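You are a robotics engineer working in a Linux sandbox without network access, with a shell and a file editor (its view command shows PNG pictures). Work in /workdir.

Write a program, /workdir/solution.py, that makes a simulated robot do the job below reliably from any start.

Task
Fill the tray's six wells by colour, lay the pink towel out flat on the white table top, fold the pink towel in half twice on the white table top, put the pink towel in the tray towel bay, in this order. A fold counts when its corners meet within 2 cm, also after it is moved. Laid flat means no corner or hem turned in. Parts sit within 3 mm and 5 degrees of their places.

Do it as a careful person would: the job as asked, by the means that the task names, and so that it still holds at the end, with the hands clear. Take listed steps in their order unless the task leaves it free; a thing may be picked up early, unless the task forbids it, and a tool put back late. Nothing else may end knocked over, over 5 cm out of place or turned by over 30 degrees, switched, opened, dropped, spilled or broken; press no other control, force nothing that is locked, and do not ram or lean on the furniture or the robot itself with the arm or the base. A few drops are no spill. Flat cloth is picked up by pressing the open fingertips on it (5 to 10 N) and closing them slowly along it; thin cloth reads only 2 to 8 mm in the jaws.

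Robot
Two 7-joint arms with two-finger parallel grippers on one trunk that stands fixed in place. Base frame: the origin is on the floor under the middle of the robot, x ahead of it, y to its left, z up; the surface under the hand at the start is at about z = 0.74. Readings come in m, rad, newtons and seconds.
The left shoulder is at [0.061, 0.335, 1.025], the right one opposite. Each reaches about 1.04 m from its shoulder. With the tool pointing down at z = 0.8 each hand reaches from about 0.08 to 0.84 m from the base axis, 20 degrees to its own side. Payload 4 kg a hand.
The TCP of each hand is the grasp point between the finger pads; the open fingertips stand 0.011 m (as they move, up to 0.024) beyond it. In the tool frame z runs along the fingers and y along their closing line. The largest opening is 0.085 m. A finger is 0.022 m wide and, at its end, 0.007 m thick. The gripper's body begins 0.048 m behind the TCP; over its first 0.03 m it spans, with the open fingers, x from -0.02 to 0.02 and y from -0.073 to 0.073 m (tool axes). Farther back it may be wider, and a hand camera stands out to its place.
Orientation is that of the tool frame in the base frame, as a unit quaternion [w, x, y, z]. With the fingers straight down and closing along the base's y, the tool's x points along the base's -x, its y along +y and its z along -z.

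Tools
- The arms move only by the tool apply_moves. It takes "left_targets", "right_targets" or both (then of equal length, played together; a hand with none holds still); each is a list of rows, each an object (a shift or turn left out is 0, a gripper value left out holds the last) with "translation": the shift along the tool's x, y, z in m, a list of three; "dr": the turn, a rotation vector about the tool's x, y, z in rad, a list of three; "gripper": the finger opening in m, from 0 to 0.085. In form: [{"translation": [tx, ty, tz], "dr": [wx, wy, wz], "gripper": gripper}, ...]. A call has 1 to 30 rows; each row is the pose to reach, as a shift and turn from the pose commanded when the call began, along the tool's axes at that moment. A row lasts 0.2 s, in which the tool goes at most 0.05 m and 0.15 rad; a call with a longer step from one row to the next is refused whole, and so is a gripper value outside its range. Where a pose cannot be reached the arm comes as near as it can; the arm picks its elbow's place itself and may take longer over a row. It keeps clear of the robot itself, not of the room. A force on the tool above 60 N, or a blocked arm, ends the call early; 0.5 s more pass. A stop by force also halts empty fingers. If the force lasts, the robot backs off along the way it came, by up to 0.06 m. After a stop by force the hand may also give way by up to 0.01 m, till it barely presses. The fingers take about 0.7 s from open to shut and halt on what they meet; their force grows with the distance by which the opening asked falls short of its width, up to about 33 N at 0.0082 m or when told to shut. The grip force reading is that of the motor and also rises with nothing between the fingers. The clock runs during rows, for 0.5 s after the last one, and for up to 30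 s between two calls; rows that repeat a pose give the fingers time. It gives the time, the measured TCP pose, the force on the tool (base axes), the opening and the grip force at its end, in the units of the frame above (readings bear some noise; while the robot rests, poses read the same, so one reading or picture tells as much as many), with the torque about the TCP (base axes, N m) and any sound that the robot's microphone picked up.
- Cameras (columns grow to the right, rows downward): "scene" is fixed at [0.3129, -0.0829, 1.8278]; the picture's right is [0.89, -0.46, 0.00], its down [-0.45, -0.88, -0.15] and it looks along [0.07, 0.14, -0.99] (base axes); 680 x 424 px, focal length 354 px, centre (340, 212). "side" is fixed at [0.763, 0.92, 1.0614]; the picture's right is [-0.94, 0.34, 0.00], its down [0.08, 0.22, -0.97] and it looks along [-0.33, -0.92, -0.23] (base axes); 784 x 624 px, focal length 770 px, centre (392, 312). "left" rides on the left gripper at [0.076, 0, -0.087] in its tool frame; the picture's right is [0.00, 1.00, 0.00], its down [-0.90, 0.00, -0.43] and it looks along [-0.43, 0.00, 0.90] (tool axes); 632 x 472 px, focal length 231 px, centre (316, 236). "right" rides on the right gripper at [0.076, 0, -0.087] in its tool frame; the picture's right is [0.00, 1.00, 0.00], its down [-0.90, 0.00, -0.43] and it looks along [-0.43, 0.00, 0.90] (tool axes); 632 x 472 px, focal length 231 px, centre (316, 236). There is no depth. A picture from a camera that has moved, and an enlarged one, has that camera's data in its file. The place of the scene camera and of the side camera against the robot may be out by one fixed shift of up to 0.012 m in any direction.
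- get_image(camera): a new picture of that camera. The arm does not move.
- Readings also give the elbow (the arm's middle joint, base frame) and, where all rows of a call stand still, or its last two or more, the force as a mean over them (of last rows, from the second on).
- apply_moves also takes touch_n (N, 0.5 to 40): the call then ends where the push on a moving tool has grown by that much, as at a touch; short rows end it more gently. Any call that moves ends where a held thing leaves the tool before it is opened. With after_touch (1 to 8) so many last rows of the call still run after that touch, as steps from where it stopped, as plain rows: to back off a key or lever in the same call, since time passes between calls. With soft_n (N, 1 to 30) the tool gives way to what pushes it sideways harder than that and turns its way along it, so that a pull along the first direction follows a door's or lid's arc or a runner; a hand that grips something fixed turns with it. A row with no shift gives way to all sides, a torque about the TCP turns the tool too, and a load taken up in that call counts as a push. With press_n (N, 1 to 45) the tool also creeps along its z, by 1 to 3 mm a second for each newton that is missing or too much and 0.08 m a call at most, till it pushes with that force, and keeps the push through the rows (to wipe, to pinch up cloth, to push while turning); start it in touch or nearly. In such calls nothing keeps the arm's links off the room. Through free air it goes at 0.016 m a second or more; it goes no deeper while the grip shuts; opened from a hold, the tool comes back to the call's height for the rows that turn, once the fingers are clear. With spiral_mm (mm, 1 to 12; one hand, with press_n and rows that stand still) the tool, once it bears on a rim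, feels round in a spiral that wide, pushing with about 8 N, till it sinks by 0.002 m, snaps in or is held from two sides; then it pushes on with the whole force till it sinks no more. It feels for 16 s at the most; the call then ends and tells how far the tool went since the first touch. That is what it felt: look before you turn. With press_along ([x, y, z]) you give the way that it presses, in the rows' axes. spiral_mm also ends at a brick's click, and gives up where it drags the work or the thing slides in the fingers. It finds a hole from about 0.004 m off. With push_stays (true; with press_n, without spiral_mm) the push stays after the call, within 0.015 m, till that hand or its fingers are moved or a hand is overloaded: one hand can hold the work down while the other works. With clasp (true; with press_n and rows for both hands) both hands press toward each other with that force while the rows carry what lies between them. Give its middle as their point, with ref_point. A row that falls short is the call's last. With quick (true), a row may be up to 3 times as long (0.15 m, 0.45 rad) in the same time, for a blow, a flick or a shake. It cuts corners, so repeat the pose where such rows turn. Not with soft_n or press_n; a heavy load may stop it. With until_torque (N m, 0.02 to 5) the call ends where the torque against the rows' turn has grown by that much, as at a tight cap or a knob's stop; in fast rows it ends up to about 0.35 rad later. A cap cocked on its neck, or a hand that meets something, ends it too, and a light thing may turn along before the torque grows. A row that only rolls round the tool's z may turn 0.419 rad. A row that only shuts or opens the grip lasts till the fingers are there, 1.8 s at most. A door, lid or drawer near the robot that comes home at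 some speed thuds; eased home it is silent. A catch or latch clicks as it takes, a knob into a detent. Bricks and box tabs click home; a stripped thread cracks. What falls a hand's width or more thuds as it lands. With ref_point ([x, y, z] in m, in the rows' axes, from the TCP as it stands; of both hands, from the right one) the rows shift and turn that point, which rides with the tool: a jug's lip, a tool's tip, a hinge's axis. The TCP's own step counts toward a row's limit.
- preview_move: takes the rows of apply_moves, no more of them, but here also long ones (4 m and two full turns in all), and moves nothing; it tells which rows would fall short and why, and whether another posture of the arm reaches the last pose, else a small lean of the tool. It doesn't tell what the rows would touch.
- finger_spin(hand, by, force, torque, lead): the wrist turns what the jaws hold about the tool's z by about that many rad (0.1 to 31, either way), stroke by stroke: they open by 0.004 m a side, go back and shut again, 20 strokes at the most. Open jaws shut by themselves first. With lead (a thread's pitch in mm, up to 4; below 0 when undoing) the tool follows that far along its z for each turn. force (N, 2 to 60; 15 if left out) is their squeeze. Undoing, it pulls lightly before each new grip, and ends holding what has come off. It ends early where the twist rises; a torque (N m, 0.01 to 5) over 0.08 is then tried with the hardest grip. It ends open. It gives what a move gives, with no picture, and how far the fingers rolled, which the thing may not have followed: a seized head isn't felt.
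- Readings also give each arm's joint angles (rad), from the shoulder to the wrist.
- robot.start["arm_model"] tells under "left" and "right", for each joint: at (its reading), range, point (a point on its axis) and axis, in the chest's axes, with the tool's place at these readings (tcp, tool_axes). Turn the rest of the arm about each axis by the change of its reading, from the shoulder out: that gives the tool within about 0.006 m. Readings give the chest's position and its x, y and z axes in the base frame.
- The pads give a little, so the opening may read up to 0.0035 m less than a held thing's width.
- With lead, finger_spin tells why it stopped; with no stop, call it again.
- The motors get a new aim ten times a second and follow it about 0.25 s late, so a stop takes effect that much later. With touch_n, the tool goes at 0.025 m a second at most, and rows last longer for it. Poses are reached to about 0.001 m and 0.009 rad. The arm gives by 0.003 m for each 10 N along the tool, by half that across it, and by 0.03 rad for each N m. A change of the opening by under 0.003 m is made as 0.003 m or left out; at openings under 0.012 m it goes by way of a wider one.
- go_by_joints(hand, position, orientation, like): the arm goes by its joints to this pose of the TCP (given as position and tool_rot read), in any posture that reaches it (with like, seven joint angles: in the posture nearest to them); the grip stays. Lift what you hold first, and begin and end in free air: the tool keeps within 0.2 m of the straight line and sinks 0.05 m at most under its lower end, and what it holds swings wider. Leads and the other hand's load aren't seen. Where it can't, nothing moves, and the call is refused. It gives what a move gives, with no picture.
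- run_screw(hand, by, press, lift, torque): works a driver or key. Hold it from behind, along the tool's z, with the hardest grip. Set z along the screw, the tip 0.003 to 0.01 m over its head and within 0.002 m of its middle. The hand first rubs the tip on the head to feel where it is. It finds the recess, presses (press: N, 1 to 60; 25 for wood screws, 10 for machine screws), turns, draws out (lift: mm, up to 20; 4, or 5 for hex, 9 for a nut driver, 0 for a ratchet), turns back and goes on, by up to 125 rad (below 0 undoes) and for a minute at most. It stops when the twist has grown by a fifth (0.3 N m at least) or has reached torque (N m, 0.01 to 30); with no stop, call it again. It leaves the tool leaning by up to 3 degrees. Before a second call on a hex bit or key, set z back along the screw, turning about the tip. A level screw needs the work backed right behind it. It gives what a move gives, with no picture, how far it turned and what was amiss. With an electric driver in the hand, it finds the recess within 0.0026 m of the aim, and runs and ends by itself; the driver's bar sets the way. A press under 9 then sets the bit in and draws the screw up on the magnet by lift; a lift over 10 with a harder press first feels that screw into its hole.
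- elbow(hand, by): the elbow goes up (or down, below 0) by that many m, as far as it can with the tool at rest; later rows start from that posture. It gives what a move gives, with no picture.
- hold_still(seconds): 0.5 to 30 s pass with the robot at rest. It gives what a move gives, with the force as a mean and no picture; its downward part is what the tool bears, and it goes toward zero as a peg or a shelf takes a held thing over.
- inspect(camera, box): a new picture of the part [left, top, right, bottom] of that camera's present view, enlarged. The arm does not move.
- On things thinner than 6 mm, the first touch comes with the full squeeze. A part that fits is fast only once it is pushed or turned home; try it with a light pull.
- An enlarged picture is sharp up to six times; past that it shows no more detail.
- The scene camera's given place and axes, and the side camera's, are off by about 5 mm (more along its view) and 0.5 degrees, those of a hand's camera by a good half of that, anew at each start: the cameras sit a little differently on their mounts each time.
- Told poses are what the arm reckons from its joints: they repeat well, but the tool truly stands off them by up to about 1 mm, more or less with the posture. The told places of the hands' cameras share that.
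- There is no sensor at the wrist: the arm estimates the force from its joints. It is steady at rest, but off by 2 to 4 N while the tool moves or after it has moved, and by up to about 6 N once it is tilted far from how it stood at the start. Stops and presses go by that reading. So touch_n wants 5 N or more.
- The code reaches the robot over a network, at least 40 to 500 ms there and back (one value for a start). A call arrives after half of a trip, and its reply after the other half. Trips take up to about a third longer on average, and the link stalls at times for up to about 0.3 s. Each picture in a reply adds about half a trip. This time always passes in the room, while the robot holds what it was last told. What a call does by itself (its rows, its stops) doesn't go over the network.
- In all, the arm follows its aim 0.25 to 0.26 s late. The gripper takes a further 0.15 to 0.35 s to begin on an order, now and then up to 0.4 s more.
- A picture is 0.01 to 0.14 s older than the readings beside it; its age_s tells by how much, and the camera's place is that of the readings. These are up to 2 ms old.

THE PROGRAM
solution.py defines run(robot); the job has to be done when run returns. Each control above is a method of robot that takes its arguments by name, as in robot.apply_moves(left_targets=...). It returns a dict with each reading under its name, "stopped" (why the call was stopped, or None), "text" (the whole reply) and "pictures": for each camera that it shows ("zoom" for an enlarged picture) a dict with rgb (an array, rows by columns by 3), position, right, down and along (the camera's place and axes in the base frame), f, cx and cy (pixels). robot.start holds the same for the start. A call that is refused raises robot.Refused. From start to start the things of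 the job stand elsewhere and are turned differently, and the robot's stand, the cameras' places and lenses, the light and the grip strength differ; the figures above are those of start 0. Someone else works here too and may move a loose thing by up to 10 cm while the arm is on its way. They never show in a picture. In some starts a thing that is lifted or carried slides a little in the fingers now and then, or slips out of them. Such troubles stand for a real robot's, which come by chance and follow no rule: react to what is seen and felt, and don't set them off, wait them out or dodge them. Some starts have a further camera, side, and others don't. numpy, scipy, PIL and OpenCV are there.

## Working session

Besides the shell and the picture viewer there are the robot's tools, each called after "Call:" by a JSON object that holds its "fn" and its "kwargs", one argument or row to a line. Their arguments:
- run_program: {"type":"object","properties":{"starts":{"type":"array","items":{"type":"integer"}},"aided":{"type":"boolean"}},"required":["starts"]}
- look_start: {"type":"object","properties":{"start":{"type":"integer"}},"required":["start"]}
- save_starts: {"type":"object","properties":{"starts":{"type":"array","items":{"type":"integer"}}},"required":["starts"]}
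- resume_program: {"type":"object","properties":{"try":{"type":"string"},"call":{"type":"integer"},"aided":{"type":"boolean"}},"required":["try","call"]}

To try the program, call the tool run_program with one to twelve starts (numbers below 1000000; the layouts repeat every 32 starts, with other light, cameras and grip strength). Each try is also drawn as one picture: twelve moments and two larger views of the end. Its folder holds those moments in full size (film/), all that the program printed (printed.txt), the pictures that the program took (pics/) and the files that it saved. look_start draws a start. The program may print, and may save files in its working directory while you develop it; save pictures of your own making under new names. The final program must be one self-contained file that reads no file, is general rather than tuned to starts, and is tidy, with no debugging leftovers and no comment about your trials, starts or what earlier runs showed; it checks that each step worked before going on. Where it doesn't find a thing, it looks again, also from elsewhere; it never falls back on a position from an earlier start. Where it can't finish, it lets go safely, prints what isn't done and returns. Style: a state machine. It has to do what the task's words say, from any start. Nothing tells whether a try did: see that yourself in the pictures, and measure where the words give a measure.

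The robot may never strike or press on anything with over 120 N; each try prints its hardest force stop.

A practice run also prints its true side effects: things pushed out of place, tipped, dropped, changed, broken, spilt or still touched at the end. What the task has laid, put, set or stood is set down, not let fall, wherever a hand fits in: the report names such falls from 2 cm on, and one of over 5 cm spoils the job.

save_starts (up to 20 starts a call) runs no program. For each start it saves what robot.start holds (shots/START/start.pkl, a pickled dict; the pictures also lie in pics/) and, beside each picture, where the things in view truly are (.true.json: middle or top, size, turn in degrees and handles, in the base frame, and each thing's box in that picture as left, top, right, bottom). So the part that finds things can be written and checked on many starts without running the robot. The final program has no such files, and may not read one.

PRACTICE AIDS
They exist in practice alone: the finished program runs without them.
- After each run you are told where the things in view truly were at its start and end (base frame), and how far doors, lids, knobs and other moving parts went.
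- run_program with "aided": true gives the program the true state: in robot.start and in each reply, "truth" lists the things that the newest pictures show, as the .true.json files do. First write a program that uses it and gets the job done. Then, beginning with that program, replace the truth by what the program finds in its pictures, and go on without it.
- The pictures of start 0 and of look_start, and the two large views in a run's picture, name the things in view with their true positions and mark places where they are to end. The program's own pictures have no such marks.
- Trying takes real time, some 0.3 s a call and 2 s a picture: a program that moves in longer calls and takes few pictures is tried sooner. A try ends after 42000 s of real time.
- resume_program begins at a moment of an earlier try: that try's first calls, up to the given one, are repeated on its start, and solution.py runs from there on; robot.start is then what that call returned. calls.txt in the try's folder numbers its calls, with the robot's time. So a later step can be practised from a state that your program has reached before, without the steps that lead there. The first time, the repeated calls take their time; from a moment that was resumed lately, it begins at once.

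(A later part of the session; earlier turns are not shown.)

```bash
cd /workdir; cat dev/src/30_things.py
```

```text
# ------------------------------------------------------------------ the parts and the tray

@dataclass(frozen=True)
class Kind:
    """A part's shape: radii at heights above its foot, as far as it has its colour."""
    colour: str
    profile: tuple
    height: float
    grip_at: float      # height of the place that is taken between the pads
    plain_at: tuple     # heights without a label

    @property
    def radius(self):
        return max(r for r, _ in self.profile)

    @property
    def has_head(self):
        return self.colour == "purple"

    @property
    def flat_top(self):
        return self.profile[-1][1] == self.height

    @property
    def grip_width(self):
        return 2 * (HEAD_RADIUS if self.has_head else self.radius)


HEAD_RADIUS, HEAD_AT, HEAD_HALF = 0.009, 0.104, 0.025
HEAD_PROFILE = ((0.005, -0.018), (0.009, -0.014), (0.009, 0.014), (0.005, 0.018))
KINDS = {k.colour: k for k in (
    Kind("green", ((.026, 0), (.027, .001), (.027, .045), (.026, .046)), .046, .037, (.008, .025, .042)),
    Kind("orange", ((.019, 0), (.020, .001), (.020, .0485), (.0185, .050)), .050, .038, (.006, .040, .048)),
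    Kind("black", ((.0155, 0), (.0165, .001), (.0165, .0505), (.015, .052)), .052, .039, (.007, .042, .050)),
    Kind("red", ((.010, 0), (.011, .001), (.011, .0595), (.009, .062)), .062, .044, (.008, .045, .058)),
    Kind("blue", ((.013, 0), (.014, .001), (.014, .062), (.012, .069)), .086, .050, (.006, .016, .056)),
    Kind("purple", ((.005, 0), (.006, .001), (.006, .088)), .113, .091, (.030, .050, .070, .104)))}

TRAY_HEIGHT = 0.024
TRAY_FLOOR = 0.005
RING_WIDTH = 0.006
TRAY_HALF = np.array([0.109, 0.152])    # along the row of wells, and from the bay to the wells
BAY_SHIFT = -0.044
BAY_HALF = 0.101
CIRCLE = heading(np.linspace(0, 2 * math.pi, 48, endpoint=False))


class Part:
    """A part at a place; the z of rot is its axis, the x that of the roller's head."""

    def __init__(self, kind, foot, rot=np.eye(3)):
        self.kind, self.foot, self.rot = kind, np.array(foot, float), rot

    def at(self, height):
        return self.foot + height * self.rot[:, 2]

    @property
    def tilt(self):
        return math.acos(np.clip(self.rot[2, 2], -1, 1))

    def pieces(self):
        pieces = [np.vstack([at_height(CIRCLE * r, z) for r, z in self.kind.profile])]
        if self.kind.has_head:
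            head = np.vstack([at_height(CIRCLE * r, x) for r, x in HEAD_PROFILE])
            pieces.append(head[:, [2, 0, 1]] + UP * HEAD_AT)
        return [self.foot + p @ self.rot.T for p in pieces]

    def cap(self):
        """The piece that stands on the coloured body, if there is one."""
        radius, body_top = self.kind.profile[-1]
        if self.kind.has_head or self.kind.flat_top:
            return []
        return [self.foot + np.vstack([at_height(CIRCLE * radius, z) for z in (body_top, self.kind.height)]) @ self.rot.T]

    def surface(self):
        """Points all over the part and under its overhang, for keeping clear of it."""
        kind = self.kind
        heights = np.linspace(0, kind.height, round(kind.height / 0.008))
        points = [at_height(CIRCLE[::3] * kind.radius, z) for z in heights]
        if kind.has_head:
            points += [at_height(CIRCLE[::12] * HEAD_RADIUS, x)[:, [2, 0, 1]] + UP * z
                       for x in np.linspace(-HEAD_HALF, HEAD_HALF, 7) for z in (HEAD_AT, 0.08, 0.055)]
        return self.foot + np.vstack(points) @ self.rot.T

    def fitted(self, view, freedoms, reach, above=0.0):
        """The part as its outline above a level fits the picture best, and the share of it that fits."""
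        def outline(foot, rot):
            part = Part(self.kind, foot, rot)
            points, normals = silhouette(view, part.pieces(), part.cap())
            return [(self.kind.colour, points[points[:, 2] > above], normals[points[:, 2] > above])]
        foot, rot, share = fit_outline(view, outline, self.foot, self.rot, freedoms, reach)
        return Part(self.kind, foot, rot), share

    def best_fitted(self, view, freedoms, offsets):
        """The best of several fits that begin at offsets from here."""
        fits = [Part(self.kind, self.foot + offset, self.rot).fitted(view, freedoms, 0.005) for offset in offsets]
        return max(fits, key=lambda fit: fit[1] - 8 * norm(fit[0].foot - self.foot))

    def overlap(self, view):
        """How well the part's outline and its colour cover each other near it, 0 to 1."""
        drawn = view.covered_by(self.pieces())
        rim = max(2, round(0.006 * view.f / norm(self.foot - view.place)))
        around = (cv2.dilate(drawn, np.ones((2 * rim + 1,) * 2)) > drawn) & (view.hidden == 0)
        drawn = drawn > view.covered_by(self.cap())
        inside = drawn & (view.hidden == 0)
        mask = view.mask(self.kind.colour)
        return max(0.0, (mask[inside].sum() - mask[around].sum()) / max(inside.sum(), 0.5 * drawn.sum(), 1))


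def standing_scores(view, kind, feet):
    """For each foot, how much the view looks as if the part stood there (NaN if hidden).
    The top counts most, since a glossy side seen from above mirrors the table."""
    mask = view.mask(kind.colour)
    facing = at_height(unit((view.place - feet)[:, :2]), 0.0)[:, None]
    aside = at_height(left_of(facing), 0.0)

    def ring(degrees, radius, heights):
        turn = heading(np.radians(degrees))
        around = feet[:, None] + radius * (turn[:, :1] * facing + turn[:, 1:] * aside)
        return view.project(np.concatenate([around + UP * z for z in heights], 1))
    inner = [ring([-40, 0, 40], 0.8 * kind.radius, kind.plain_at)]
    outer = [ring([-90, 90], kind.radius + 0.007, kind.plain_at[:3])]
    if kind.flat_top:
        inner.append(ring(range(0, 360, 20), kind.radius - 0.003, [kind.height]))
        outer.append(ring(range(105, 256, 30), kind.radius + 0.005, [kind.height]))
    inner, outer = np.concatenate(inner, 1), np.concatenate(outer, 1)
    scores = view.sample(mask, inner).mean(1) - view.sample(mask, outer).mean(1)
    return np.where(view.sees(inner).mean(1) > 0.8, scores, np.nan)


def find_standing(views, kind, feet):
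    """The standing part among the given feet that the views agree on best, or None."""
    scores = np.array([standing_scores(v, kind, feet) for v in views])
    agreed = np.nansum(scores, 0) / (np.isfinite(scores).sum(0) + 0.3)
    best = agreed.argmax()
    if agreed[best] < 0.25:
        return None
    able = [v for v, s in zip(views, scores) if s[best] > 0.2]
    view = min(able, key=lambda v: norm(v.place - feet[best]) / v.f)
    part = Part(kind, feet[best])
    if not kind.flat_top:
        sight = at_height(unit((feet[best] - view.place)[:2]), 0.0)
        spins = np.arange(0, math.pi, math.pi / 12) if kind.has_head else [0.0]

        def likeness(part):
            return sum(part.overlap(v) for v in able)
        part = max((Part(kind, part.foot, turn_about(UP * s)) for s in spins), key=likeness)
        part = max((Part(kind, part.foot + d * sight, part.rot) for d in np.arange(-0.021, 0.022, 0.003)), key=likeness)
    part, _ = part.fitted(view, shifts(LEVEL, 0.004) + turns([UP], 0.3 * kind.has_head), 0.005)
    return part if part.overlap(view) > 0.2 else None


def grid(low, high, step):
    xs, ys = (np.arange(a, b, step) for a, b in zip(low, high))
    return np.stack(np.meshgrid(xs, ys, indexing="ij"), -1)


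class Tray:
    """The tray: the middle of its top, its turn, and each well's place on it by colour."""

    def __init__(self, top, rot, wells):
        self.top, self.rot, self.wells = np.array(top, float), rot, wells

    def place(self, xy, z=0.0):
        return self.top + at_height(xy, z) @ self.rot.T

    def well(self, colour):
        return self.place(self.wells[colour])

    def seat(self, colour):
        return self.place(self.wells[colour], TRAY_FLOOR - TRAY_HEIGHT)

    def ring(self, colour, wider=0.0):
        return self.place(self.wells[colour] + CIRCLE * (KINDS[colour].radius + RING_WIDTH + wider))

    def rings(self):
        return np.vstack([self.ring(c) for c in self.wells])

    def local(self, points):
        return ((at_height(points, 0.0) - self.top) @ self.rot)[..., :2]

    def covers(self, points, margin=0.0):
        return (np.abs(self.local(points)) < TRAY_HALF + margin).all(-1)

    def in_bay(self, points, margin=0.0):
        return (np.abs(self.local(points) - [0.0, BAY_SHIFT]) < BAY_HALF + margin).all(-1)

    def ring_outline(self, view, colour):
        points = self.ring(colour)
        pixels = view.project(points)
        normals = left_of(unit(np.roll(pixels, -1, 0) - np.roll(pixels, 1, 0)))
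        return points, normals * np.sign(((pixels - pixels.mean(0)) * normals).sum())

    def fitted(self, view, reach, colours=None, rise=0.0):
        """The tray as its rings fit the picture best, and the share of them that fits."""
        def outline(top, rot):
            return [(c, *Tray(top, rot, self.wells).ring_outline(view, c)) for c in colours or self.wells]
        middle = self.rings().mean(0) - self.top
        freedoms = shifts(LEVEL, reach) + shifts([UP], rise) + turns([UP], 5 * reach, middle)
        top, rot, share = fit_outline(view, outline, self.top, self.rot, freedoms, reach)
        return Tray(top, rot, self.wells), share

    def followed(self, view, reach=0.014):
        """Like fitted, for a tray that may have slid some way."""
        steps = at_height(grid((-reach, -reach), (reach, reach), 0.002).reshape(-1, 2), 0.0)
        score = -norm(steps)
        for colour in self.wells:
            inside, outside = (view.sample(view.mask(colour), view.project(self.ring(colour, wider) + steps[:, None]))
                               for wider in (-0.003, 0.003))
            score += (inside * (1 - outside)).sum(1)
        return Tray(self.top + steps[score.argmax()], self.rot, self.wells).fitted(view, 0.004)


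def plan_map(views, colour, places, z):
    """For each place on a level, the share of the views that show the colour there."""
    shown = seen = 0
    for view in views:
        pixels = view.project(at_height(places, z))
        shown = shown + view.sample(view.mask(colour), pixels)
        seen = seen + view.sees(pixels)
    return (shown / np.maximum(seen, 1)).astype(np.float32)


def largest_patch(mask):
    count, labels, stats, _ = cv2.connectedComponentsWithStats(mask.astype(np.uint8))
    return labels == 1 + stats[1:, cv2.CC_STAT_AREA].argmax() if count > 1 else np.zeros(mask.shape, bool)


def find_tray(views, table_z, wells=None):
    """The tray by its wood, and the wells by their coloured rings unless they are known."""
    step, top_z = 0.002, table_z + TRAY_HEIGHT
    places = grid((0.15, -0.5), (0.95, 0.7), step)
    wood = cv2.morphologyEx((plan_map(views, "wood", places, top_z) > 0.4).astype(np.uint8),
                            cv2.MORPH_CLOSE, np.ones((3, 3)))
    wood = largest_patch(wood)
    if wood.sum() < 50:
        return None
    middle, sides, degrees = cv2.minAreaRect((places[wood] * 1000).astype(np.float32))
    if np.abs(np.sort(sides) / 2000 - TRAY_HALF).max() > 0.012:
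        return None
    rot = turn_about(UP * math.radians(degrees + (90 if sides[0] > sides[1] else 0)))
    tray = Tray(at_height(np.array(middle) / 1000, top_z), rot, wells or {})
    strip = grid((-TRAY_HALF[0], BAY_SHIFT + BAY_HALF), TRAY_HALF, step)

    def colours_on(spots):
        return {c: plan_map(views, c, tray.place(spots), top_z) for c in KINDS}
    ends = [colours_on(strip), colours_on(-strip)]
    amounts = [sum(np.sqrt(m.sum()) for m in end.values()) for end in ends]
    if amounts[1] > amounts[0]:
        tray.rot = rot @ turn_about(UP * math.pi)
    if not wells:
        for colour, shown in ends[int(amounts[1] > amounts[0])].items():
            radius = (KINDS[colour].radius + RING_WIDTH) / step
            distance = norm(grid((-25, -25), (26, 26), 1))
            disc, around = distance < radius, np.abs(distance - radius - 2) < 1.5
            match = cv2.filter2D(shown, -1, disc / disc.sum() - around / around.sum(), borderType=cv2.BORDER_CONSTANT)
            if match.max() < 0.25:
                return None
            tray.wells[colour] = strip[np.unravel_index(match.argmax(), match.shape)]
    return tray


def calibrate(views, tray):
    """Finds the camera's seat on its mount, the tray's height and the wells' exact places
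    from views of the rings from several sides. Returns mount, tray and the misfit."""
    colours = list(tray.wells)
    edges = []
    for view in views:
        pixels, which = [], []
        near, _ = tray.followed(view)
        for k, colour in enumerate(colours):
            alone, share = near.fitted(view, 0.004, [colour], rise=0.008)
            points, normals = alone.ring_outline(view, colour)
            offset, found, _ = view.edges(colour, view.project(points), normals, 4)
            if share > 0.5:
                pixels.append((view.project(points) + offset[:, None] * normals)[found])
                which += [k] * found.sum()
        if pixels:
            edges.append((view, np.vstack(pixels), np.array(which)))
    if len(edges) < 3 or len(set(np.concatenate([which for _, _, which in edges]))) < len(colours):
        raise Setback("the wells' rings are not seen well enough")
    radii = np.array([KINDS[c].radius + RING_WIDTH for c in colours])
    doubts = np.r_[[0.003] * 3, [0.006] * 3, 0.0003, 0.0003, [0.01] * 2 * len(colours)]
    first = np.array([tray.well(c)[:2] for c in colours])

    def misfits(x):
        values = x * doubts
        centres = first + values[8:].reshape(-1, 2)
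        result = []
        for view, pixels, which in edges:
            view.remount(values[:6])
            ground = view.on_level(pixels, tray.top[2] + values[6])[:, :2]
            result.append((norm(ground - centres[which]) - radii[which] - values[7]) / 0.0005)
        return np.concatenate(result + [x])
    solution = least_squares(misfits, np.zeros(len(doubts)), loss="soft_l1")
    values = solution.x * doubts
    centres = at_height(first + values[8:].reshape(-1, 2), 0.0)
    shift = at_height((centres[:, :2] - first).mean(0), values[6])
    wells = dict(zip(colours, ((centres - at_height(tray.top + shift, 0.0)) @ tray.rot)[:, :2]))
    return values[:6], Tray(tray.top + shift, tray.rot, wells), 0.0005 * np.median(np.abs(solution.fun))
```

```bash
cd /workdir; cat dev/src/00_head.py dev/src/10_motion.py
```

```text
"""Fill the tray's wells by colour, lay the towel flat, fold it twice and put it in the bay.

The job is a state machine (see Job.STATES). Every place that a hand goes to is
measured in pictures of the present start; only the shapes and colours of the
things and the robot's own build are known beforehand. Units: m, rad, N, s.
"""
import functools
import itertools
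import math
from dataclasses import dataclass

import cv2
import numpy as np
from scipy.optimize import least_squares
from scipy.spatial.transform import Rotation

HANDS = ("left", "right")
SIDES = {"left": 1, "right": -1}
UP = np.array([0.0, 0.0, 1.0])
TABLE_Z = 0.74


class Setback(Exception):
    """A step did not work; the state machine decides how to go on."""


def unit(v):
    v = np.asarray(v, float)
    return v / np.maximum(np.linalg.norm(v, axis=-1, keepdims=True), 1e-12)


def norm(v):
    return np.linalg.norm(v, axis=-1)


def at_height(xy, z):
    xy = np.asarray(xy, float)[..., :2]
    return np.concatenate([xy, np.broadcast_to(z, xy.shape[:-1])[..., None]], -1)


def heading(angle):
    return np.stack([np.cos(angle), np.sin(angle)], -1)


def angle_of(v):
    return math.atan2(v[1], v[0])


def left_of(v):
    """The level vector a quarter turn anticlockwise from v."""
    return np.stack([-v[..., 1], v[..., 0]], -1)


def nearest_turn(angle, to, period=2 * math.pi):
    """The angle, changed by whole periods to lie nearest to another."""
    return to + (angle - to + period / 2) % period - period / 2


def turn_about(rotvec):
    return Rotation.from_rotvec(rotvec).as_matrix()


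# ------------------------------------------------------------------ the arms

TOOL_DOWN = np.diag([-1.0, 1.0, -1.0])
FULL_OPEN = 0.085
ROW_TIME = 0.2
MAX_ROWS = 30
WRIST_TO_TCP = 0.309
WRIST_RANGE = (0.262, 0.718)      # distance of the wrist from the shoulder
YAW_RANGE = math.radians(135)     # to either side of the last joint's middle


def tip_length(opening):
    """How far the fingertips stand beyond the TCP; they swing on links."""
    return math.sqrt(0.057 ** 2 - (opening / 2 - 0.006) ** 2) - 0.0327


def hand_boxes(opening):
    """The hand as boxes in the tool frame: an array of (low corner, high corner)."""
    gap, tip = opening / 2, tip_length(opening)
    finger = [((-0.011, gap, tip - 0.010), (0.011, gap + 0.008, tip)),
              ((-0.011, gap, tip - 0.036), (0.011, gap + 0.015, tip - 0.010)),
              ((-0.020, gap, -0.05), (0.020, min(gap + 0.042, 0.074), tip - 0.036))]
    mirrored = [((a[0], -b[1], a[2]), (b[0], -a[1], b[2])) for a, b in finger]
    rest = [((-0.022, -0.074, -0.085), (0.022, 0.074, -0.048)),
            ((-0.047, -0.047, -0.300), (0.047, 0.047, -0.075)),
            ((-0.072, -0.018, -0.115), (-0.030, 0.018, -0.072)),
            ((0.040, -0.020, -0.125), (0.105, 0.020, -0.072))]
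    return np.array(finger + mirrored + rest)


class Pose:
    """A place of the TCP. The tool points down, turned by yaw about the vertical
    (not wrapped), then leant so that the fingers point along the level vector lean."""

    def __init__(self, xyz, yaw, lean=(0.0, 0.0), grip=None):
        self.xyz = np.array(xyz, float)
        self.yaw = float(yaw)
        self.lean = np.array(lean, float)
        self.grip = grip

    @classmethod
    def of(cls, xyz, rot, near_yaw):
        z = rot[:, 2]
        lean = unit(z[:2]) * math.atan2(norm(z[:2]), -z[2])
        level = turn_about([lean[1], -lean[0], 0.0]).T @ rot @ TOOL_DOWN
        return cls(xyz, nearest_turn(angle_of(level[:, 0]), near_yaw), lean)

    def rot(self):
        return turn_about([self.lean[1], -self.lean[0], 0.0]) @ turn_about(UP * self.yaw) @ TOOL_DOWN

    def but(self, xyz=None, z=None, by=0.0, yaw=None, lean=None, grip=None):
        xyz = self.xyz if xyz is None else xyz
        return Pose((xyz if z is None else at_height(xyz, z)) + np.asarray(by),
                    self.yaw if yaw is None else yaw, self.lean if lean is None else lean, grip)

    def towards(self, other, share):
        return Pose(self.xyz + share * (other.xyz - self.xyz), self.yaw + share * (other.yaw - self.yaw),
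                    self.lean + share * (other.lean - self.lean), other.grip)

    def turn_to(self, other):
        return math.hypot(other.yaw - self.yaw, norm(other.lean - self.lean))

    def clearance(self, opening, points):
        """The distance of each point from the hand."""
        local = ((points - self.xyz) @ self.rot)[:, None]
        boxes = hand_boxes(opening)
        return norm(np.maximum(np.maximum(boxes[:, 0] - local, local - boxes[:, 1]), 0)).min(1)


class Arms:
    """Moves the hands along paths of poses and keeps their latest readings."""

    def __init__(self, robot):
        self.robot = robot
        self.reading = robot.start
        chest = np.array(robot.start["chest position"])
        self.shoulder = {h: chest + robot.start["arm_model"][h]["point"][1] for h in HANDS}
        self.opening = {h: FULL_OPEN for h in HANDS}
        self.aim = {}
        for h in HANDS:
            self.forget_aim(h)

    def pose(self, hand):
        """The measured pose."""
        w, x, y, z = self.reading[hand + "_tool_rot"]
        near = self.aim[hand].yaw if hand in self.aim else self.yaw_by_joints(hand)
        return Pose.of(self.reading[hand + "_position"], Rotation.from_quat([x, y, z, w]).as_matrix(), near)

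    def yaw_by_joints(self, hand):
        roll = self.reading[hand + "_joint angles"][6] * -SIDES[hand]
        return self.middle_yaw(hand, self.reading[hand + "_position"]) + roll

    def forget_aim(self, hand):
        self.aim.pop(hand, None)
        self.aim[hand] = self.pose(hand)

    def width(self, hand):
        return self.reading[hand + "_grip_width"]

    def middle_yaw(self, hand, xy):
        """The yaw at which the last joint is in the middle of its range."""
        return angle_of(np.asarray(xy)[:2] - self.shoulder[hand][:2]) - math.pi

    def reaches(self, hand, pose):
        wrist = pose.xyz - WRIST_TO_TCP * pose.rot[:, 2]
        return (WRIST_RANGE[0] <= norm(wrist - self.shoulder[hand]) <= WRIST_RANGE[1]
                and abs(pose.yaw - self.middle_yaw(hand, wrist)) <= YAW_RANGE)

    def leant_into_reach(self, hand, pose):
        """The pose, leant as little as it takes for the arm to get there."""
        outward = unit((pose.xyz - self.shoulder[hand])[:2])
        for lean in sorted(np.arange(-0.5, 1.1, 0.04), key=abs):
            leant = pose.but(lean=pose.lean + lean * outward, grip=pose.grip)
            if self.reaches(hand, leant):
                return leant
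        return pose

    def move(self, paths, speed=0.24, rest=0, **options):
        """Goes through the poses given for each hand, all hands in step. Returns why
        it was stopped, or None; a pose that is not reached counts as a stop."""
        tracks = self._tracks({h: p if isinstance(p, list) else [p] for h, p in paths.items()}, speed, rest)
        count = len(next(iter(tracks.values())))
        start = 0
        while start < count:
            end = start + 1
            while end < min(count, start + MAX_ROWS) and all(
                    self.aim[h].turn_to(t[end]) < 2.9 for h, t in tracks.items()):
                end += 1
            stopped = self._play({h: t[start:end] for h, t in tracks.items()}, options)
            if stopped:
                return stopped
            start = end
        return None

    def _tracks(self, paths, speed, rest):
        tracks = {h: [] for h in paths}
        last = {h: self.aim[h] for h in paths}
        for goals in zip(*paths.values()):
            goals = dict(zip(paths, goals))
            rows = max(max(norm(g.xyz - last[h].xyz) / (speed * ROW_TIME), last[h].turn_to(g) / 0.14)
                       for h, g in goals.items())
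            rows = max(1, math.ceil(rows))
            for h, goal in goals.items():
                tracks[h] += [last[h].towards(goal, (i + 1) / rows) for i in range(rows)]
            last = goals
        return {h: t + t[-1:] * rest for h, t in tracks.items()}

    def _play(self, tracks, options):
        targets = {}
        for h, track in tracks.items():
            aim = self.aim[h]
            rows = targets[h + "_targets"] = []
            for pose in track:
                rows.append({"translation": (aim.rot.T @ (pose.xyz - aim.xyz)).tolist(),
                             "dr": Rotation.from_matrix(aim.rot.T @ pose.rot).as_rotvec().tolist()})
                if pose.grip is not None:
                    rows[-1]["gripper"] = self.opening[h] = float(np.clip(pose.grip, 0, FULL_OPEN))
        self.reading = self.robot.apply_moves(**targets, **options)
        stopped = self.reading["stopped"]
        if not stopped and "out of reach" in self.reading["text"]:
            stopped = "out of reach"
        for h, track in tracks.items():
            measured = self.pose(h) if stopped else Pose.of(self.pose(h).xyz, self.pose(h).rot, track[-1].yaw)
            settled = not stopped and not options and norm(measured.xyz - track[-1].xyz) < 0.002
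            self.aim[h] = track[-1].towards(measured, 0.3 if settled else 1.0)
        return stopped

    def go(self, paths, **options):
        """A move that has to get to its end."""
        stopped = self.move(paths, **options)
        if stopped:
            raise Setback("a move was stopped: " + stopped)

    def grip(self, hand, opening):
        return self.move({hand: self.aim[hand].but(grip=opening)})

    def easy_joints(self, hand, pose):
        """Roughly the joint angles that reach a pose with the elbow up."""
        middle = self.middle_yaw(hand, pose.xyz)
        return [-SIDES[hand] * (middle + math.pi), 0.5, 0.0, 1.5, 0.0, 1.1, -SIDES[hand] * (pose.yaw - middle)]

    def wound_up(self, hand):
        """Whether the shoulder has drifted far from its easy posture."""
        joints = self.reading[hand + "_joint angles"]
        return abs(joints[0] - self.easy_joints(hand, self.aim[hand])[0]) > 1.3 or joints[1] < 0.1

    def swing(self, hand, pose):
        """Goes through free air by the joints and ends in the easy posture."""
        x, y, z, w = Rotation.from_matrix(pose.rot).as_quat().tolist()
        try:
            self.reading = self.robot.go_by_joints(hand=hand, position=pose.xyz.tolist(),
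                                                   orientation=[w, x, y, z], like=self.easy_joints(hand, pose))
        except self.robot.Refused as refusal:
            raise Setback(f"the {hand} arm finds no way: {refusal}") from None
        self.forget_aim(hand)
```

```bash
cd /workdir; cat dev/src/20_vision.py
```

```text
# ------------------------------------------------------------------ the cameras

# Hue (degrees) and saturation of the log colour ratios, after white balance: the range
# of the hue, then the least saturation where a gloss pales it, the usual least and the most.
COLOURS = {"green": (135, 205, 0.12, 0.22, 9.0), "orange": (44, 68, 0.30, 0.74, 9.0),
           "red": (4, 42, 0.30, 0.66, 9.0), "blue": (215, 264, 0.12, 0.30, 9.0),
           "purple": (266, 325, 0.12, 0.21, 9.0), "wood": (60, 88, 0.30, 0.36, 0.88),
           "pink": (-14, 38, 0.14, 0.19, 0.72)}


def colour_terms(rgb, white):
    """Hue, saturation and log brightness of pixels, against the table's white."""
    r, g, b = np.moveaxis(np.log((rgb + 2.0) / (white + 2.0)), -1, 0)
    across, along = r - g, 1.155 * ((r + g) / 2 - b)
    return (np.degrees(np.arctan2(along, across)) + 30) % 360 - 30, np.hypot(across, along), (r + g + b) / 3


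def has_colour(terms, colour, pale=False):
    hue, saturation, brightness = terms
    if colour == "black":
        return (brightness < (-0.7 if pale else -0.9)) & (saturation < (0.42 if pale else 0.36))
    hue_from, hue_to, palest, least, most = COLOURS[colour]
    return (hue > hue_from) & (hue < hue_to) & (saturation > (palest if pale else least)) & (saturation < most)


class View:
    """One picture with its camera. mount is the camera's own small shift and turn."""

    def __init__(self, picture, white, mount=np.zeros(6)):
        self.rgb = cv2.GaussianBlur(picture["rgb"].astype(np.float32), (0, 0), 0.8)
        self.height, self.width = self.rgb.shape[:2]
        self.f = picture["f"]
        self.centre = np.array([picture["cx"], picture["cy"]], float)
        self.told_place = np.array(picture["position"], float)
        self.told_axes = np.array([picture["right"], picture["down"], picture["along"]], float).T
        self.white = white
        self.hidden = np.zeros((self.height, self.width), np.uint8)
        self.remount(mount)

    def remount(self, mount):
        self.place = self.told_place + self.told_axes @ mount[:3]
        self.axes = self.told_axes @ turn_about(mount[3:])

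    def project(self, points):
        local = (points - self.place) @ self.axes
        return self.centre + self.f * local[..., :2] / np.maximum(local[..., 2:], 1e-3)

    def rays(self, pixels):
        return at_height((pixels - self.centre) / self.f, 1.0) @ self.axes.T

    def on_level(self, pixels, z):
        rays = self.rays(pixels)
        return self.place + rays * (z - self.place[2]) / np.minimum(rays[..., 2:], -1e-3)

    def sample(self, image, pixels, outside=0.0):
        """Values of an image of this view at pixels (any shape that ends in 2)."""
        flat = np.clip(pixels.reshape(-1, 2) - 0.5, -9, 9999).astype(np.float32)
        flat = np.pad(flat, ((0, -len(flat) % 512), (0, 0))).reshape(-1, 512, 2)
        values = cv2.remap(image, flat, None, cv2.INTER_LINEAR, borderValue=(outside,) * 4)
        return values.reshape(-1, *image.shape[2:])[:pixels.size // 2].reshape(*pixels.shape[:-1], *image.shape[2:])

    def sees(self, pixels):
        return self.sample(self.hidden, pixels, outside=255) == 0

    def covered_by(self, pieces, margin=0):
        """The pixels that convex pieces in front of the camera take up."""
        covered = np.zeros((self.height, self.width), np.uint8)
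        for piece in pieces:
            hull = cv2.convexHull(np.clip(self.project(piece), -2e4, 2e4).astype(np.int32))
            cv2.fillConvexPoly(covered, hull, 255)
            if margin:
                cv2.polylines(covered, [hull], True, 255, 2 * margin)
        return covered

    def hide(self, pieces, margin=0):
        """Marks what convex pieces take up as not to be used."""
        self.hidden |= self.covered_by(pieces, margin)

    def hide_hand(self, pose, opening):
        for box in hand_boxes(opening)[:-1]:
            corners = np.array(list(itertools.product(*np.maximum(box, [-1, -1, -0.09]).T)))
            points = pose.xyz + corners @ pose.rot.T
            if ((points - self.place) @ self.axes[:, 2]).min() > 0.005:
                self.hide([points], margin=round(self.f * 0.015))

    def terms(self):
        return colour_terms(self.rgb, self.white)

    def mask(self, colour):
        return (has_colour(self.terms, colour) & (self.hidden == 0)).astype(np.float32)

    def balance(self, table_z):
        """Takes the white from the bare table, where enough of it is in view."""
        pixels = np.stack(np.meshgrid(np.arange(4, self.width, 8), np.arange(4, self.height, 8)), -1) + 0.5
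        ground = self.on_level(pixels, table_z)
        rgb = self.sample(self.rgb, pixels)
        bare = self.sees(pixels) & (np.abs(ground[..., 0] - 0.58) < 0.3) & (np.abs(ground[..., 1]) < 0.45)
        if self.white is None:
            pale = bare & (rgb.max(-1) < 1.45 * rgb.min(-1))
            pale = rgb[pale] if pale.sum() > 50 else rgb.reshape(-1, 3)
            redness = np.log((pale[:, 0] + 2) / (pale[:, 1] + 2))
            self.white = np.median(pale[redness < np.percentile(redness, 15) + 0.1], 0)
        _, saturation, brightness = colour_terms(rgb, self.white)
        bare &= (saturation < 0.15) & (brightness > -0.6)
        if bare.mean() > 0.12:
            self.white = np.median(rgb[bare], 0)

    def edges(self, colour, pixels, normals, reach):
        """Looks along the outward normals for the edge at which the colour ends. Returns how
        far from the pixels that is, whether an edge was found, and whether one could be."""
        half = max(2, round(self.f / 200))
        steps = np.arange(-reach - half - 1, reach + half + 2)
        line = pixels[:, None] + steps[:, None] * normals[:, None]
        aside = left_of(normals)[:, None] * half / 4
        rgb = sum(self.sample(self.rgb, line + k * aside) for k in range(-2, 3)) / 5
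        seen = self.sees(line)
        coloured = np.cumsum(has_colour(colour_terms(rgb, self.white), colour, pale=True), 1)
        slope = norm(np.gradient(rgb, axis=1))
        at = np.arange(half + 1, len(steps) - half - 1)
        inside = (coloured[:, at - 1] - coloured[:, at - half - 1]) / half
        outside = (coloured[:, at + half + 1] - coloured[:, at + 1]) / half
        peak = (slope[:, at] >= slope[:, at - 1]) & (slope[:, at] > slope[:, at + 1]) & seen[:, at]
        quality = peak * slope[:, at] / (slope[:, at] + 4) * inside * (1 - 0.6 * outside)
        best = (quality * np.exp(-(steps[at] / reach) ** 2)).argmax(1)
        rows = np.arange(len(pixels))
        before, top, after = (slope[rows, at[best] + k] for k in (-1, 0, 1))
        offset = steps[at[best]] + 0.5 * (after - before) / np.maximum(2 * top - before - after, 1e-6)
        return offset, quality[rows, best] > 0.17, seen[:, len(steps) // 2]


class Eyes:
    """Takes pictures with the hand cameras and the scene camera."""

    def __init__(self, robot, arms):
        self.robot, self.arms = robot, arms
        self.table_z = TABLE_Z
        self.mount = {h: np.zeros(6) for h in (*HANDS, "scene")}
        self.whole = {}

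    def _view(self, camera, picture):
        view = View(picture, self.whole[camera].white if camera in self.whole else None, self.mount[camera])
        if camera in HANDS:
            view.hide_hand(self.arms.pose(camera), self.arms.width(camera))
        return view

    def look(self, camera):
        view = self._view(camera, self.robot.get_image(camera=camera)["pictures"][camera])
        view.balance(self.table_z)
        self.whole[camera] = view
        return view

    def close_up(self, whole, camera, points, margin=12):
        """An enlarged picture of the points, from where the whole view was taken."""
        pixels = whole.project(np.asarray(points).reshape(-1, 3))
        size = np.array([whole.width, whole.height])
        span = size * np.clip(((np.ptp(pixels, axis=0) + 2 * margin) / size).max(), 1 / 5, 1)
        corner = np.clip((pixels.min(0) + pixels.max(0) - span) / 2, 0, size - span)
        box = [int(v) for v in (*corner, *(corner + span))]
        return self._view(camera, self.robot.inspect(camera=camera, box=box)["pictures"]["zoom"])


def resample(outline, count):
    """Evenly spaced places on a closed polygon: the edge each lies on and how far along it."""
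    lengths = norm(np.roll(outline, -1, 0) - outline)
    ends = np.cumsum(lengths)
    at = (np.arange(count) + 0.5) / count * ends[-1]
    edge = np.searchsorted(ends, at)
    return edge, 1 - (ends[edge] - at) / lengths[edge]


def silhouette(view, pieces, covers=(), count=110):
    """Points on the outline of convex pieces, clear of those that only cover them, and the
    outline's normals in the picture."""
    pixels = [view.project(p).astype(np.float32) for p in (*pieces, *covers)]
    hulls = [cv2.convexHull(p, returnPoints=False)[:, 0] for p in pixels]
    points, normals = [], []
    for k, (piece, flat, hull) in enumerate(zip(pieces, pixels, hulls)):
        edge, share = resample(flat[hull], count // len(pieces))
        a, b = hull[edge], np.roll(hull, -1)[edge]
        point = piece[a] + share[:, None] * (piece[b] - piece[a])
        normal = left_of(unit(flat[b] - flat[a]))
        normal *= np.sign(((flat[a] - flat[hull].mean(0)) * normal).sum(1, keepdims=True))
        free = [all(cv2.pointPolygonTest(pixels[j][hulls[j]], tuple(p), True) < -2
                    for j in range(len(pixels)) if j != k) for p in view.project(point).tolist()]
        points.append(point[free])
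        normals.append(normal[free])
    return np.vstack(points), np.vstack(normals)


def fit_outline(view, outline, foot, rot, freedoms, reach):
    """Shifts and turns a rigid thing till its outline lies on the edges of its colours.

    outline(foot, rot) lists (colour, points, normals); each of the freedoms is a shift
    and a turn about the foot, as large as the doubt in it; reach is how far off the
    outline may be at first. Returns the new foot and rot and the share that fits."""
    freedoms = np.asarray(freedoms, float)
    per_metre = view.f / norm(foot - view.place)
    fine = max(0.6, 0.00025 * per_metre)
    amounts = np.zeros(len(freedoms))
    fitting = 0.0
    for scale in (1.0, 1.0, 0.6, 0.35, 0.2, 0.1, 0.0):
        search = max(3, round(scale * reach * per_metre), round(4 * fine))
        twist = amounts @ freedoms
        origin = foot + twist[:3]
        slopes, offsets, visible = [], [], 0
        for colour, points, normals in outline(origin, turn_about(twist[3:]) @ rot):
            if len(points):
                pixels = view.project(points)
                offset, found, seen = view.edges(colour, pixels, normals, search)
                moved = points + 0.01 * (freedoms[:, None, :3] + np.cross(freedoms[:, None, 3:], points - origin))
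                slopes.append((100 * (view.project(moved) - pixels) * normals).sum(-1).T[found])
                offsets.append(offset[found])
                visible += seen.sum()
        if sum(map(len, offsets)) < 8:
            return foot, rot, 0.0
        slopes, offsets = np.vstack(slopes), np.concatenate(offsets)
        step = np.zeros(len(freedoms))
        for width in np.geomspace(max(fine, search / 2), max(fine, search / 6), 4):
            weights = 0.25 / width ** 2 / (1 + ((offsets - slopes @ step) / width) ** 2) ** 2
            step = np.linalg.solve((slopes.T * weights) @ slopes + np.eye(len(step)),
                                   (slopes.T * weights) @ offsets - amounts)
        amounts = amounts + step
        fitting = (np.abs(offsets - slopes @ step) < 2.5 * fine).sum() / max(visible, 20)
    twist = amounts @ freedoms
    return foot + twist[:3], turn_about(twist[3:]) @ rot, fitting


def shifts(directions, doubt):
    return [np.r_[np.asarray(d) * doubt, 0, 0, 0] for d in directions]


def turns(axes, doubt, pivot=np.zeros(3)):
    """Freedoms to turn about a pivot, which is given from the foot."""
    return [np.r_[np.cross(pivot, a), a] * doubt for a in axes]


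LEVEL = np.eye(3)[:2]
```

```bash
cd /workdir/runs; for s in 21 27 30; do echo "--- $s"; awk '/find room/{exit} {print}' 069_start$s/log.txt | grep -v "== \(approach\|grasp\|carry\|insert\|choose\|release\)" | cut -c1-170 | tail -n +8 | sed 's/stopped in row/row/; s/(left hand): the force on the tool changed//' | awk 'NR<=60' ; done
```

```text
--- 21
[  55.9] held black [ 0.3165  0.7608 -0.1007] share 0.9242 tilt 0.7097 err [ 0.6  0.6 -0.1] TILT 1
[  61.2] rise -19.5276 row 2   err [ 1.5  0.2 -0.5]
[  69.6] sight red [ 0.6129 -0.1022  0.74  ] 0.8545 err [-0.1  0.8  0. ]
[  71.9] sight red [ 0.613  -0.1024  0.74  ] 0.8273 err [-0.   0.6  0. ]
[  83.6] held red [1.3117 1.0645 0.0051] share 0.7593 tilt 1.6327 err [-0.1  0.6 -0.9] TILT 1
[  89.0] rise -19.5283 row 2   err [ 0.3  0.4 -0.5]
[  95.6] sight blue [0.5187 0.1665 0.74  ] 0.8831 err [0.7 0.5 0. ]
[  97.8] sight blue [0.5189 0.1667 0.74  ] 0.8718 err [0.9 0.7 0. ]
[ 106.5] held blue [0.3454 0.7667 0.0225] share 0.6667 tilt 1.1212 err [0.4 0.3 0.7] TILT 1
[ 111.7] rise -19.2872 row 2   err [ 0.8 -0.2 -0.3]
[ 117.0] sight orange [0.5008 0.2535 0.74  ] 0.9364 err [-0.2  0.5  0. ]
[ 119.4] sight orange [0.5013 0.2537 0.74  ] 0.9273 err [0.3 0.7 0. ]
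[ 127.6] held orange [ 2.4541  1.8401 -0.0557] share 0.4429 tilt 2.2804 err [3.  2.  6.9] TILT 1
[ 132.8] rise -12.1643 row 2   err [2.  1.9 6.8]
[ 137.9] sight green [0.5022 0.3986 0.74  ] 0.9818 err [0.2 0.6 0. ]
[ 140.3] sight green [0.5027 0.3988 0.74  ] 0.9636 err [0.7 0.8 0. ]
[ 148.0] held green [-0.5058  1.0809  0.1646] share 0.5921 tilt 2.0548 err [-0.3  0.2  0.2] TILT 1
[ 153.6] rise -19.118 row 2   err [ 0.7  1.2 -0.1]
[ 161.9] sight purple [0.6681 0.0125 0.74  ] 0.8421 err [0.1 1.5 0.5]
[ 164.2] sight purple [0.6679 0.0124 0.74  ] 0.8375 err [-0.1  1.4  0.5]
[ 175.5] held purple [ 2.3897 -0.9922 -0.0032] share 0.2245 tilt 2.2475 err [ 0.3 -3.5 -0. ] TILT 4
[ 180.1] rise 0.0992 row 2   err [-0.5 -3.5  0.6] TILT 4
[ 181.7] held purple [-0.1993 -0.0002 -0.0009] share 0.2449 tilt 1.3436 err [-0.8 -3.  -0.5] TILT 4
[ 186.3] rise -0.6031 row 2   err [-0.1 -4.2 -1.1] TILT 5
[ 187.9] held purple [ 0.2454  0.1288 -0.0031] share 0.2083 tilt 1.1735 err [ 0.2 -4.2 -0.3] TILT 5
[ 192.6] rise -0.8995 row 2   err [ 0.8 -4.5 -1.4] TILT 6
[ 194.2] held purple [-0.0282 -0.9481  0.0259] share 0.2449 tilt 2.2297 err [ 0.4 -4.3 -0.2] TILT 5
[ 198.9] rise -0.4002 row 2   err [ 0.9 -4.5 -0.9] TILT 6
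[ 200.4] held purple [-0.409  -0.7988  0.0197] share 0.2653 tilt 1.7475 err [ 0.9 -4.5 -0.5] TILT 5
[ 205.0] rise -0.7758 row 2   err [ 0.9 -4.3 -1.3] TILT 7
[ 206.6] held purple [-0.7274  0.9168 -0.0001] share 0.2917 tilt 0.7756 err [ 0.2 -4.  -0.7] TILT 7
[ 211.3] rise -0.9111 row 2   err [ 0.5 -3.5 -1.4] TILT 6
[ 212.8] held purple [-0.5255 -0.2001 -0.0115] share 0.25 tilt 0.8208 err [ 0.9 -4.3  0.3] TILT 6
[ 217.4] rise -0.4973 row 2   err [ 2.  -4.8 -1. ] TILT 7
[ 219.0] held purple [-0.4965 -0.4948 -0.0016] share 0.2292 tilt 0.917 err [ 1.5 -4.6 -0.1] TILT 6
[ 223.7] rise -0.8014 row 2   err [ 1.2 -4.5 -1.3] TILT 7
[ 225.2] held purple [-0.4525 -0.5152 -0.0048] share 0.25 tilt 0.8703 err [ 2.  -3.7 -0.8] TILT 6
[ 229.8] rise 1.5014 row 2   err [-0.9 -4.3  1. ] TILT 7
[ 231.4] held purple [ 0.2579  1.4757 -0.0563] share 0.234 tilt 0.8863 err [ 0.6 -3.2 -0.4] TILT 6
[ 236.0] rise -0.9 row 2   err [-0.9 -4.3 -1.4] TILT 7
[ 237.5] held purple [ 0.8846 -0.903  -0.0537] share 0.2553 tilt 1.0299 err [ 1.  -5.   0.2] TILT 6
[ 242.1] rise -0.7673 row 2   err [ 0.8 -4.8 -1.3] TILT 7
[ 243.6] held purple [-0.1129 -1.1068  0.007 ] share 0.2128 tilt 1.2641 err [ 1.5 -5.1  0.1] TILT 7
[ 248.2] rise -0.6902 row 2   err [ 2.  -4.3 -1.2] TILT 8
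[ 249.8] held purple [-0.3804 -0.9001 -0.0321] share 0.2128 tilt 1.2003 err [ 1.5 -4.9 -0.9] TILT 7
[ 254.4] rise -0.7924 row 2   err [ 2.  -4.3 -1.3] TILT 8
[ 256.0] held purple [ 1.3359 -1.2063  0.0278] share 0.2128 tilt 1.8699 err [ 2.6 -5.7 -0.9] TILT 8
[ 260.6] rise -0.9116 row 2   err [ 3.2 -4.8 -1.4] TILT 9
[ 262.2] held purple [-0.6427 -0.0743 -0.0104] share 0.1915 tilt 0.7322 err [ 2.6 -4.8 -0.1] TILT 8
[ 266.8] rise -0.3907 row 2   err [ 3.3 -5.2 -0.9] TILT 9
given up in carry
calls 181
--- 27
[  61.2] held black [ 0.9385  0.9532 -0.046 ] share 0.9692 tilt 1.6878 err [-0.7  1.   0.4] TILT 1
[  67.3] rise -19.2294 row 2   err [-1.2  1.3 -0.3]
[  75.8] sight red [ 0.5892 -0.0897  0.74  ] 0.9455 err [0.2 2.3 0. ]
[  78.9] sight red [ 0.5891 -0.0899  0.74  ] 0.9364 err [0.1 2.1 0. ]
[  91.1] held red [ 1.6289  1.0476 -0.0526] share 0.8182 tilt 0.7808 err [-0.7  0.9  0.4] TILT 1
[  97.1] rise -18.8555 row 2   err [-0.2  0.6  0.1]
[ 103.9] sight blue [0.6739 0.3579 0.74  ] 0.8816 err [-0.1  1.9  0. ]
[ 106.9] sight blue [0.6741 0.3577 0.74  ] 0.8961 err [0.1 1.7 0. ]
[ 118.6] held blue [0.0413 1.5657 0.0537] share 0.7692 tilt 0.7185 err [-0.8  1.5 -0.3] TILT 1
[ 124.7] rise -18.8084 row 2   err [-0.4  1.9  0.2]
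[ 130.3] sight orange [0.539  0.1591 0.74  ] 0.9636 err [0.  2.1 0. ]
[ 133.3] sight orange [0.5389 0.1591 0.74  ] 0.9273 err [-0.1  2.1  0. ]
grasp: the jaws missed the orange part
[ 143.8] == let go orange
[ 145.3] == survey orange
[ 151.2] found {'green': 'err [1.3 1.1 0. ]', 'orange': 'err [-0.6  1.6  0. ]', 'purple': 'err [-0.3  2.2  0.5]'}
[ 155.7] sight orange [0.5388 0.1611 0.74  ] 0.9636 err [-0.2  1.1  0. ]
[ 158.9] sight orange [0.5387 0.1611 0.74  ] 0.9636 err [-0.3  1.1  0. ]
[ 168.6] held orange [-0.4743  1.2557  0.045 ] share 0.9571 tilt 1.3742 err [-0.6  1.7  0.2] TILT 1
[ 174.9] rise -18.7243 row 2   err [-0.4  1.6  0.2]
[ 180.7] sight green [0.5016 0.3399 0.74  ] 0.9182 err [-0.4  1.9  0. ]
[ 183.8] sight green [0.5011 0.3397 0.74  ] 0.8636 err [-0.9  1.7  0. ]
carry: the green part has slipped out
[ 197.2] == let go green
[ 198.5] == survey green
[ 213.0] found {'purple': 'err [0.  2.3 0.5]'}
[ 218.4] sight purple [0.5734 0.2672 0.74  ] 0.7237 err [0.4 2.2 0.5]
[ 221.2] sight purple [0.5731 0.2669 0.74  ] 0.6875 err [0.1 1.9 0.5]
[ 232.5] held purple [-1.4014 -2.8722  0.0502] share 0.1778 tilt 1.7604 err [-1.2  2.2 -0.3] TILT 5
[ 238.0] rise -0.6707 row 2   err [ 1.4  3.7 -0.2] TILT 4
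[ 239.7] held purple [ 6.0816 -0.75    0.0463] share 0.1818 tilt 1.7024 err [ 6.5  3.1 -0.1] TILT 5
[ 245.1] rise -0.899 row 2   err [ 1.4  4.1 -1.4] TILT 4
[ 246.8] held purple [-1.5875 -1.5707  0.0837] share 0.1667 tilt 2.15 err [-0.8  3.6 -0.7] TILT 5
[ 252.2] rise -0.301 row 2   err [1.7 4.3 0.2] TILT 4
[ 253.9] held purple [-1.332  -1.9889  0.1258] share 0.3061 tilt 2.6507 err [-0.7  3.1 -0.4] TILT 5
[ 259.5] rise -0.649 row 2   err [-0.2  3.8 -0.2] TILT 4
[ 261.2] held purple [-2.4132 -1.371  -0.0313] share 0.4375 tilt 0.5405 err [-0.8  3.5 -0.2] TILT 3
[ 266.6] rise -1.0429 row 2   err [-0.2  2.6 -0.6] TILT 3
[ 268.3] held purple [-0.8874 -3.7855 -0.0931] share 0.619 tilt 1.8839 err [-0.9  1.9  0.1] TILT 2
[ 274.5] rise -19.3536 row 2   err [-0.9  1.1 -0.9] TILT 1
[ 277.4] == survey purple
survey: no part is in sight
[ 291.3] == survey purple
[ 307.1] found {'green': 'err [-22.3  46.6 -18. ] TILT 121'}
approach: the green part is no longer where it was
[ 312.2] == survey green
survey: no part is in sight
[ 326.9] == survey green
survey: no part is in sight
[ 342.2] == survey green
survey: no part is in sight
[ 357.7] == survey green
survey: no part is in sight
[ 373.1] == survey green
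survey: no part is in sight
given up in survey
calls 213
--- 30
[  51.5] held black [0.0674 0.4816 0.1014] share 0.9231 tilt 1.2729 err [1.3 0.3 0.5] TILT 1
[  56.5] rise -19.3265 row 2   err [ 1.1 -0.1 -0.3]
[  62.9] sight red [ 0.4207 -0.033   0.74  ] 0.9 err [0.7 0.  0. ]
[  65.0] sight red [ 0.4205 -0.0334  0.74  ] 0.9 err [ 0.5 -0.4  0. ]
[  75.1] held red [ 1.8618 -0.0421 -0.0875] share 0.7368 tilt 1.4857 err [ 0.9  0.  -0. ] TILT 1
[  79.9] rise -19.4602 row 2   err [ 2.  -0.  -0.4]
[  86.4] sight blue [0.7137 0.3445 0.74  ] 0.8961 err [ 0.7 -0.5  0. ]
[  89.2] sight blue [0.7141 0.3447 0.74  ] 0.8333 err [ 1.1 -0.3  0. ]
[  99.7] held blue [0.4039 0.6795 0.0385] share 0.8462 tilt 1.1747 err [ 1.6 -0.2 -0.4] TILT 1
[ 104.8] rise -18.7991 row 2   err [ 1.7 -0.4  0.2]
[ 111.3] sight orange [ 0.6037 -0.0474  0.74  ] 0.8727 err [0.7 0.6 0. ]
[ 113.4] sight orange [ 0.6041 -0.0477  0.74  ] 0.8455 err [1.1 0.3 0. ]
[ 122.4] held orange [ 0.5664 -0.1232 -0.0536] share 0.9853 tilt 0.7211 err [2.1 0.5 0.2] TILT 1
[ 127.7] rise -19.0824 row 2   err [ 2.5 -0.2 -0.1]
[ 133.9] sight green [0.5204 0.3078 0.74  ] 0.9818 err [ 1.4 -0.2  0. ]
[ 138.1] sight green [0.5203 0.3073 0.74  ] 0.9091 err [ 1.3 -0.7  0. ]
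[ 140.5] sight green [0.5202 0.3078 0.74  ] 0.8727 err [ 1.2 -0.2  0. ]
[ 148.1] held green [-0.4091  0.3082  0.1505] share 0.6053 tilt 0.274 err [ 1.2 -0.1 -0.1] TILT 1
[ 153.4] rise -19.3642 row 2   err [ 1.1  0.1 -0.3]
[ 159.2] sight purple [0.6071 0.3591 0.74  ] 0.5357 err [ 0.1 -1.9 -3.5]
[ 162.1] sight purple [0.6082 0.3589 0.74  ] 0.6104 err [ 1.2 -2.1 -3.5]
[ 164.1] sight purple [0.6082 0.3601 0.74  ] 0.5926 err [ 1.2 -0.9 -3.5]
[ 173.6] held purple [-6.7362  1.9997 -0.1234] share 0.551 tilt 0.8427 err [-6.   0.4 -3.5] TILT 1
[ 178.1] rise -4.5954 row 2   err [-4.5  0.6 -5.1]
[ 180.7] == check wells purple
   KEEP 1 wells call 129 0.36
```

```bash
cd /workdir/runs; ls 069_start27 069_start27/film | head -40; awk '$0 ~ /1[34][0-9]\.[0-9]+ s|1[89][0-9]\.[0-9]+ s/' 069_start27/calls.txt | cut -c1-260 | head -40; head -3 069_start27/calls.txt | cut -c1-300; grep -l "left the tool" */log.txt */printed.txt 2>/dev/null; grep -c "missed\|slipped" */log.txt | grep -v ":0"
```

```text
069_start27:
calls.txt
film
film.png
log.txt
pics
printed.txt
solution.py

069_start27/film:
00_0s.png
01_23s.png
02_47s.png
03_67s.png
04_97s.png
05_119s.png
06_152s.png
07_178s.png
08_226s.png
09_268s.png
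10_334s.png
11_390s.png
66 130.3 s apply_moves
67 130.7 s get_image
68 131.3 s inspect
69 133.3 s apply_moves
70 133.7 s get_image
71 134.3 s inspect
72 135.6 s apply_moves
73 137.9 s apply_moves
74 143.8 s apply_moves
75 145.3 s apply_moves
76 148.2 s apply_moves
77 148.6 s get_image
96 180.7 s apply_moves
97 181.1 s get_image
98 181.7 s inspect
99 183.8 s apply_moves
100 184.3 s get_image
101 184.9 s inspect
102 186.3 s apply_moves
103 188.4 s apply_moves
104 194.3 s apply_moves
105 197.2 s apply_moves
106 198.5 s apply_moves
1 8.1 s go_by_joints
2 16.6 s go_by_joints
3 18.3 s apply_moves
033_start8/log.txt
033_start9/log.txt
049_start18/log.txt
051_start18/log.txt
053_start0/log.txt
053_start1/log.txt
053_start11/log.txt
053_start12/log.txt
053_start13/log.txt
053_start2/log.txt
053_start3/log.txt
053_start6/log.txt
053_start7/log.txt
053_start8/log.txt
069_start20/log.txt
069_start22/log.txt
069_start25/log.txt
069_start26/log.txt
069_start28/log.txt
069_start29/log.txt
069_start30/log.txt
008_start2/printed.txt
069_start27/log.txt:2
```

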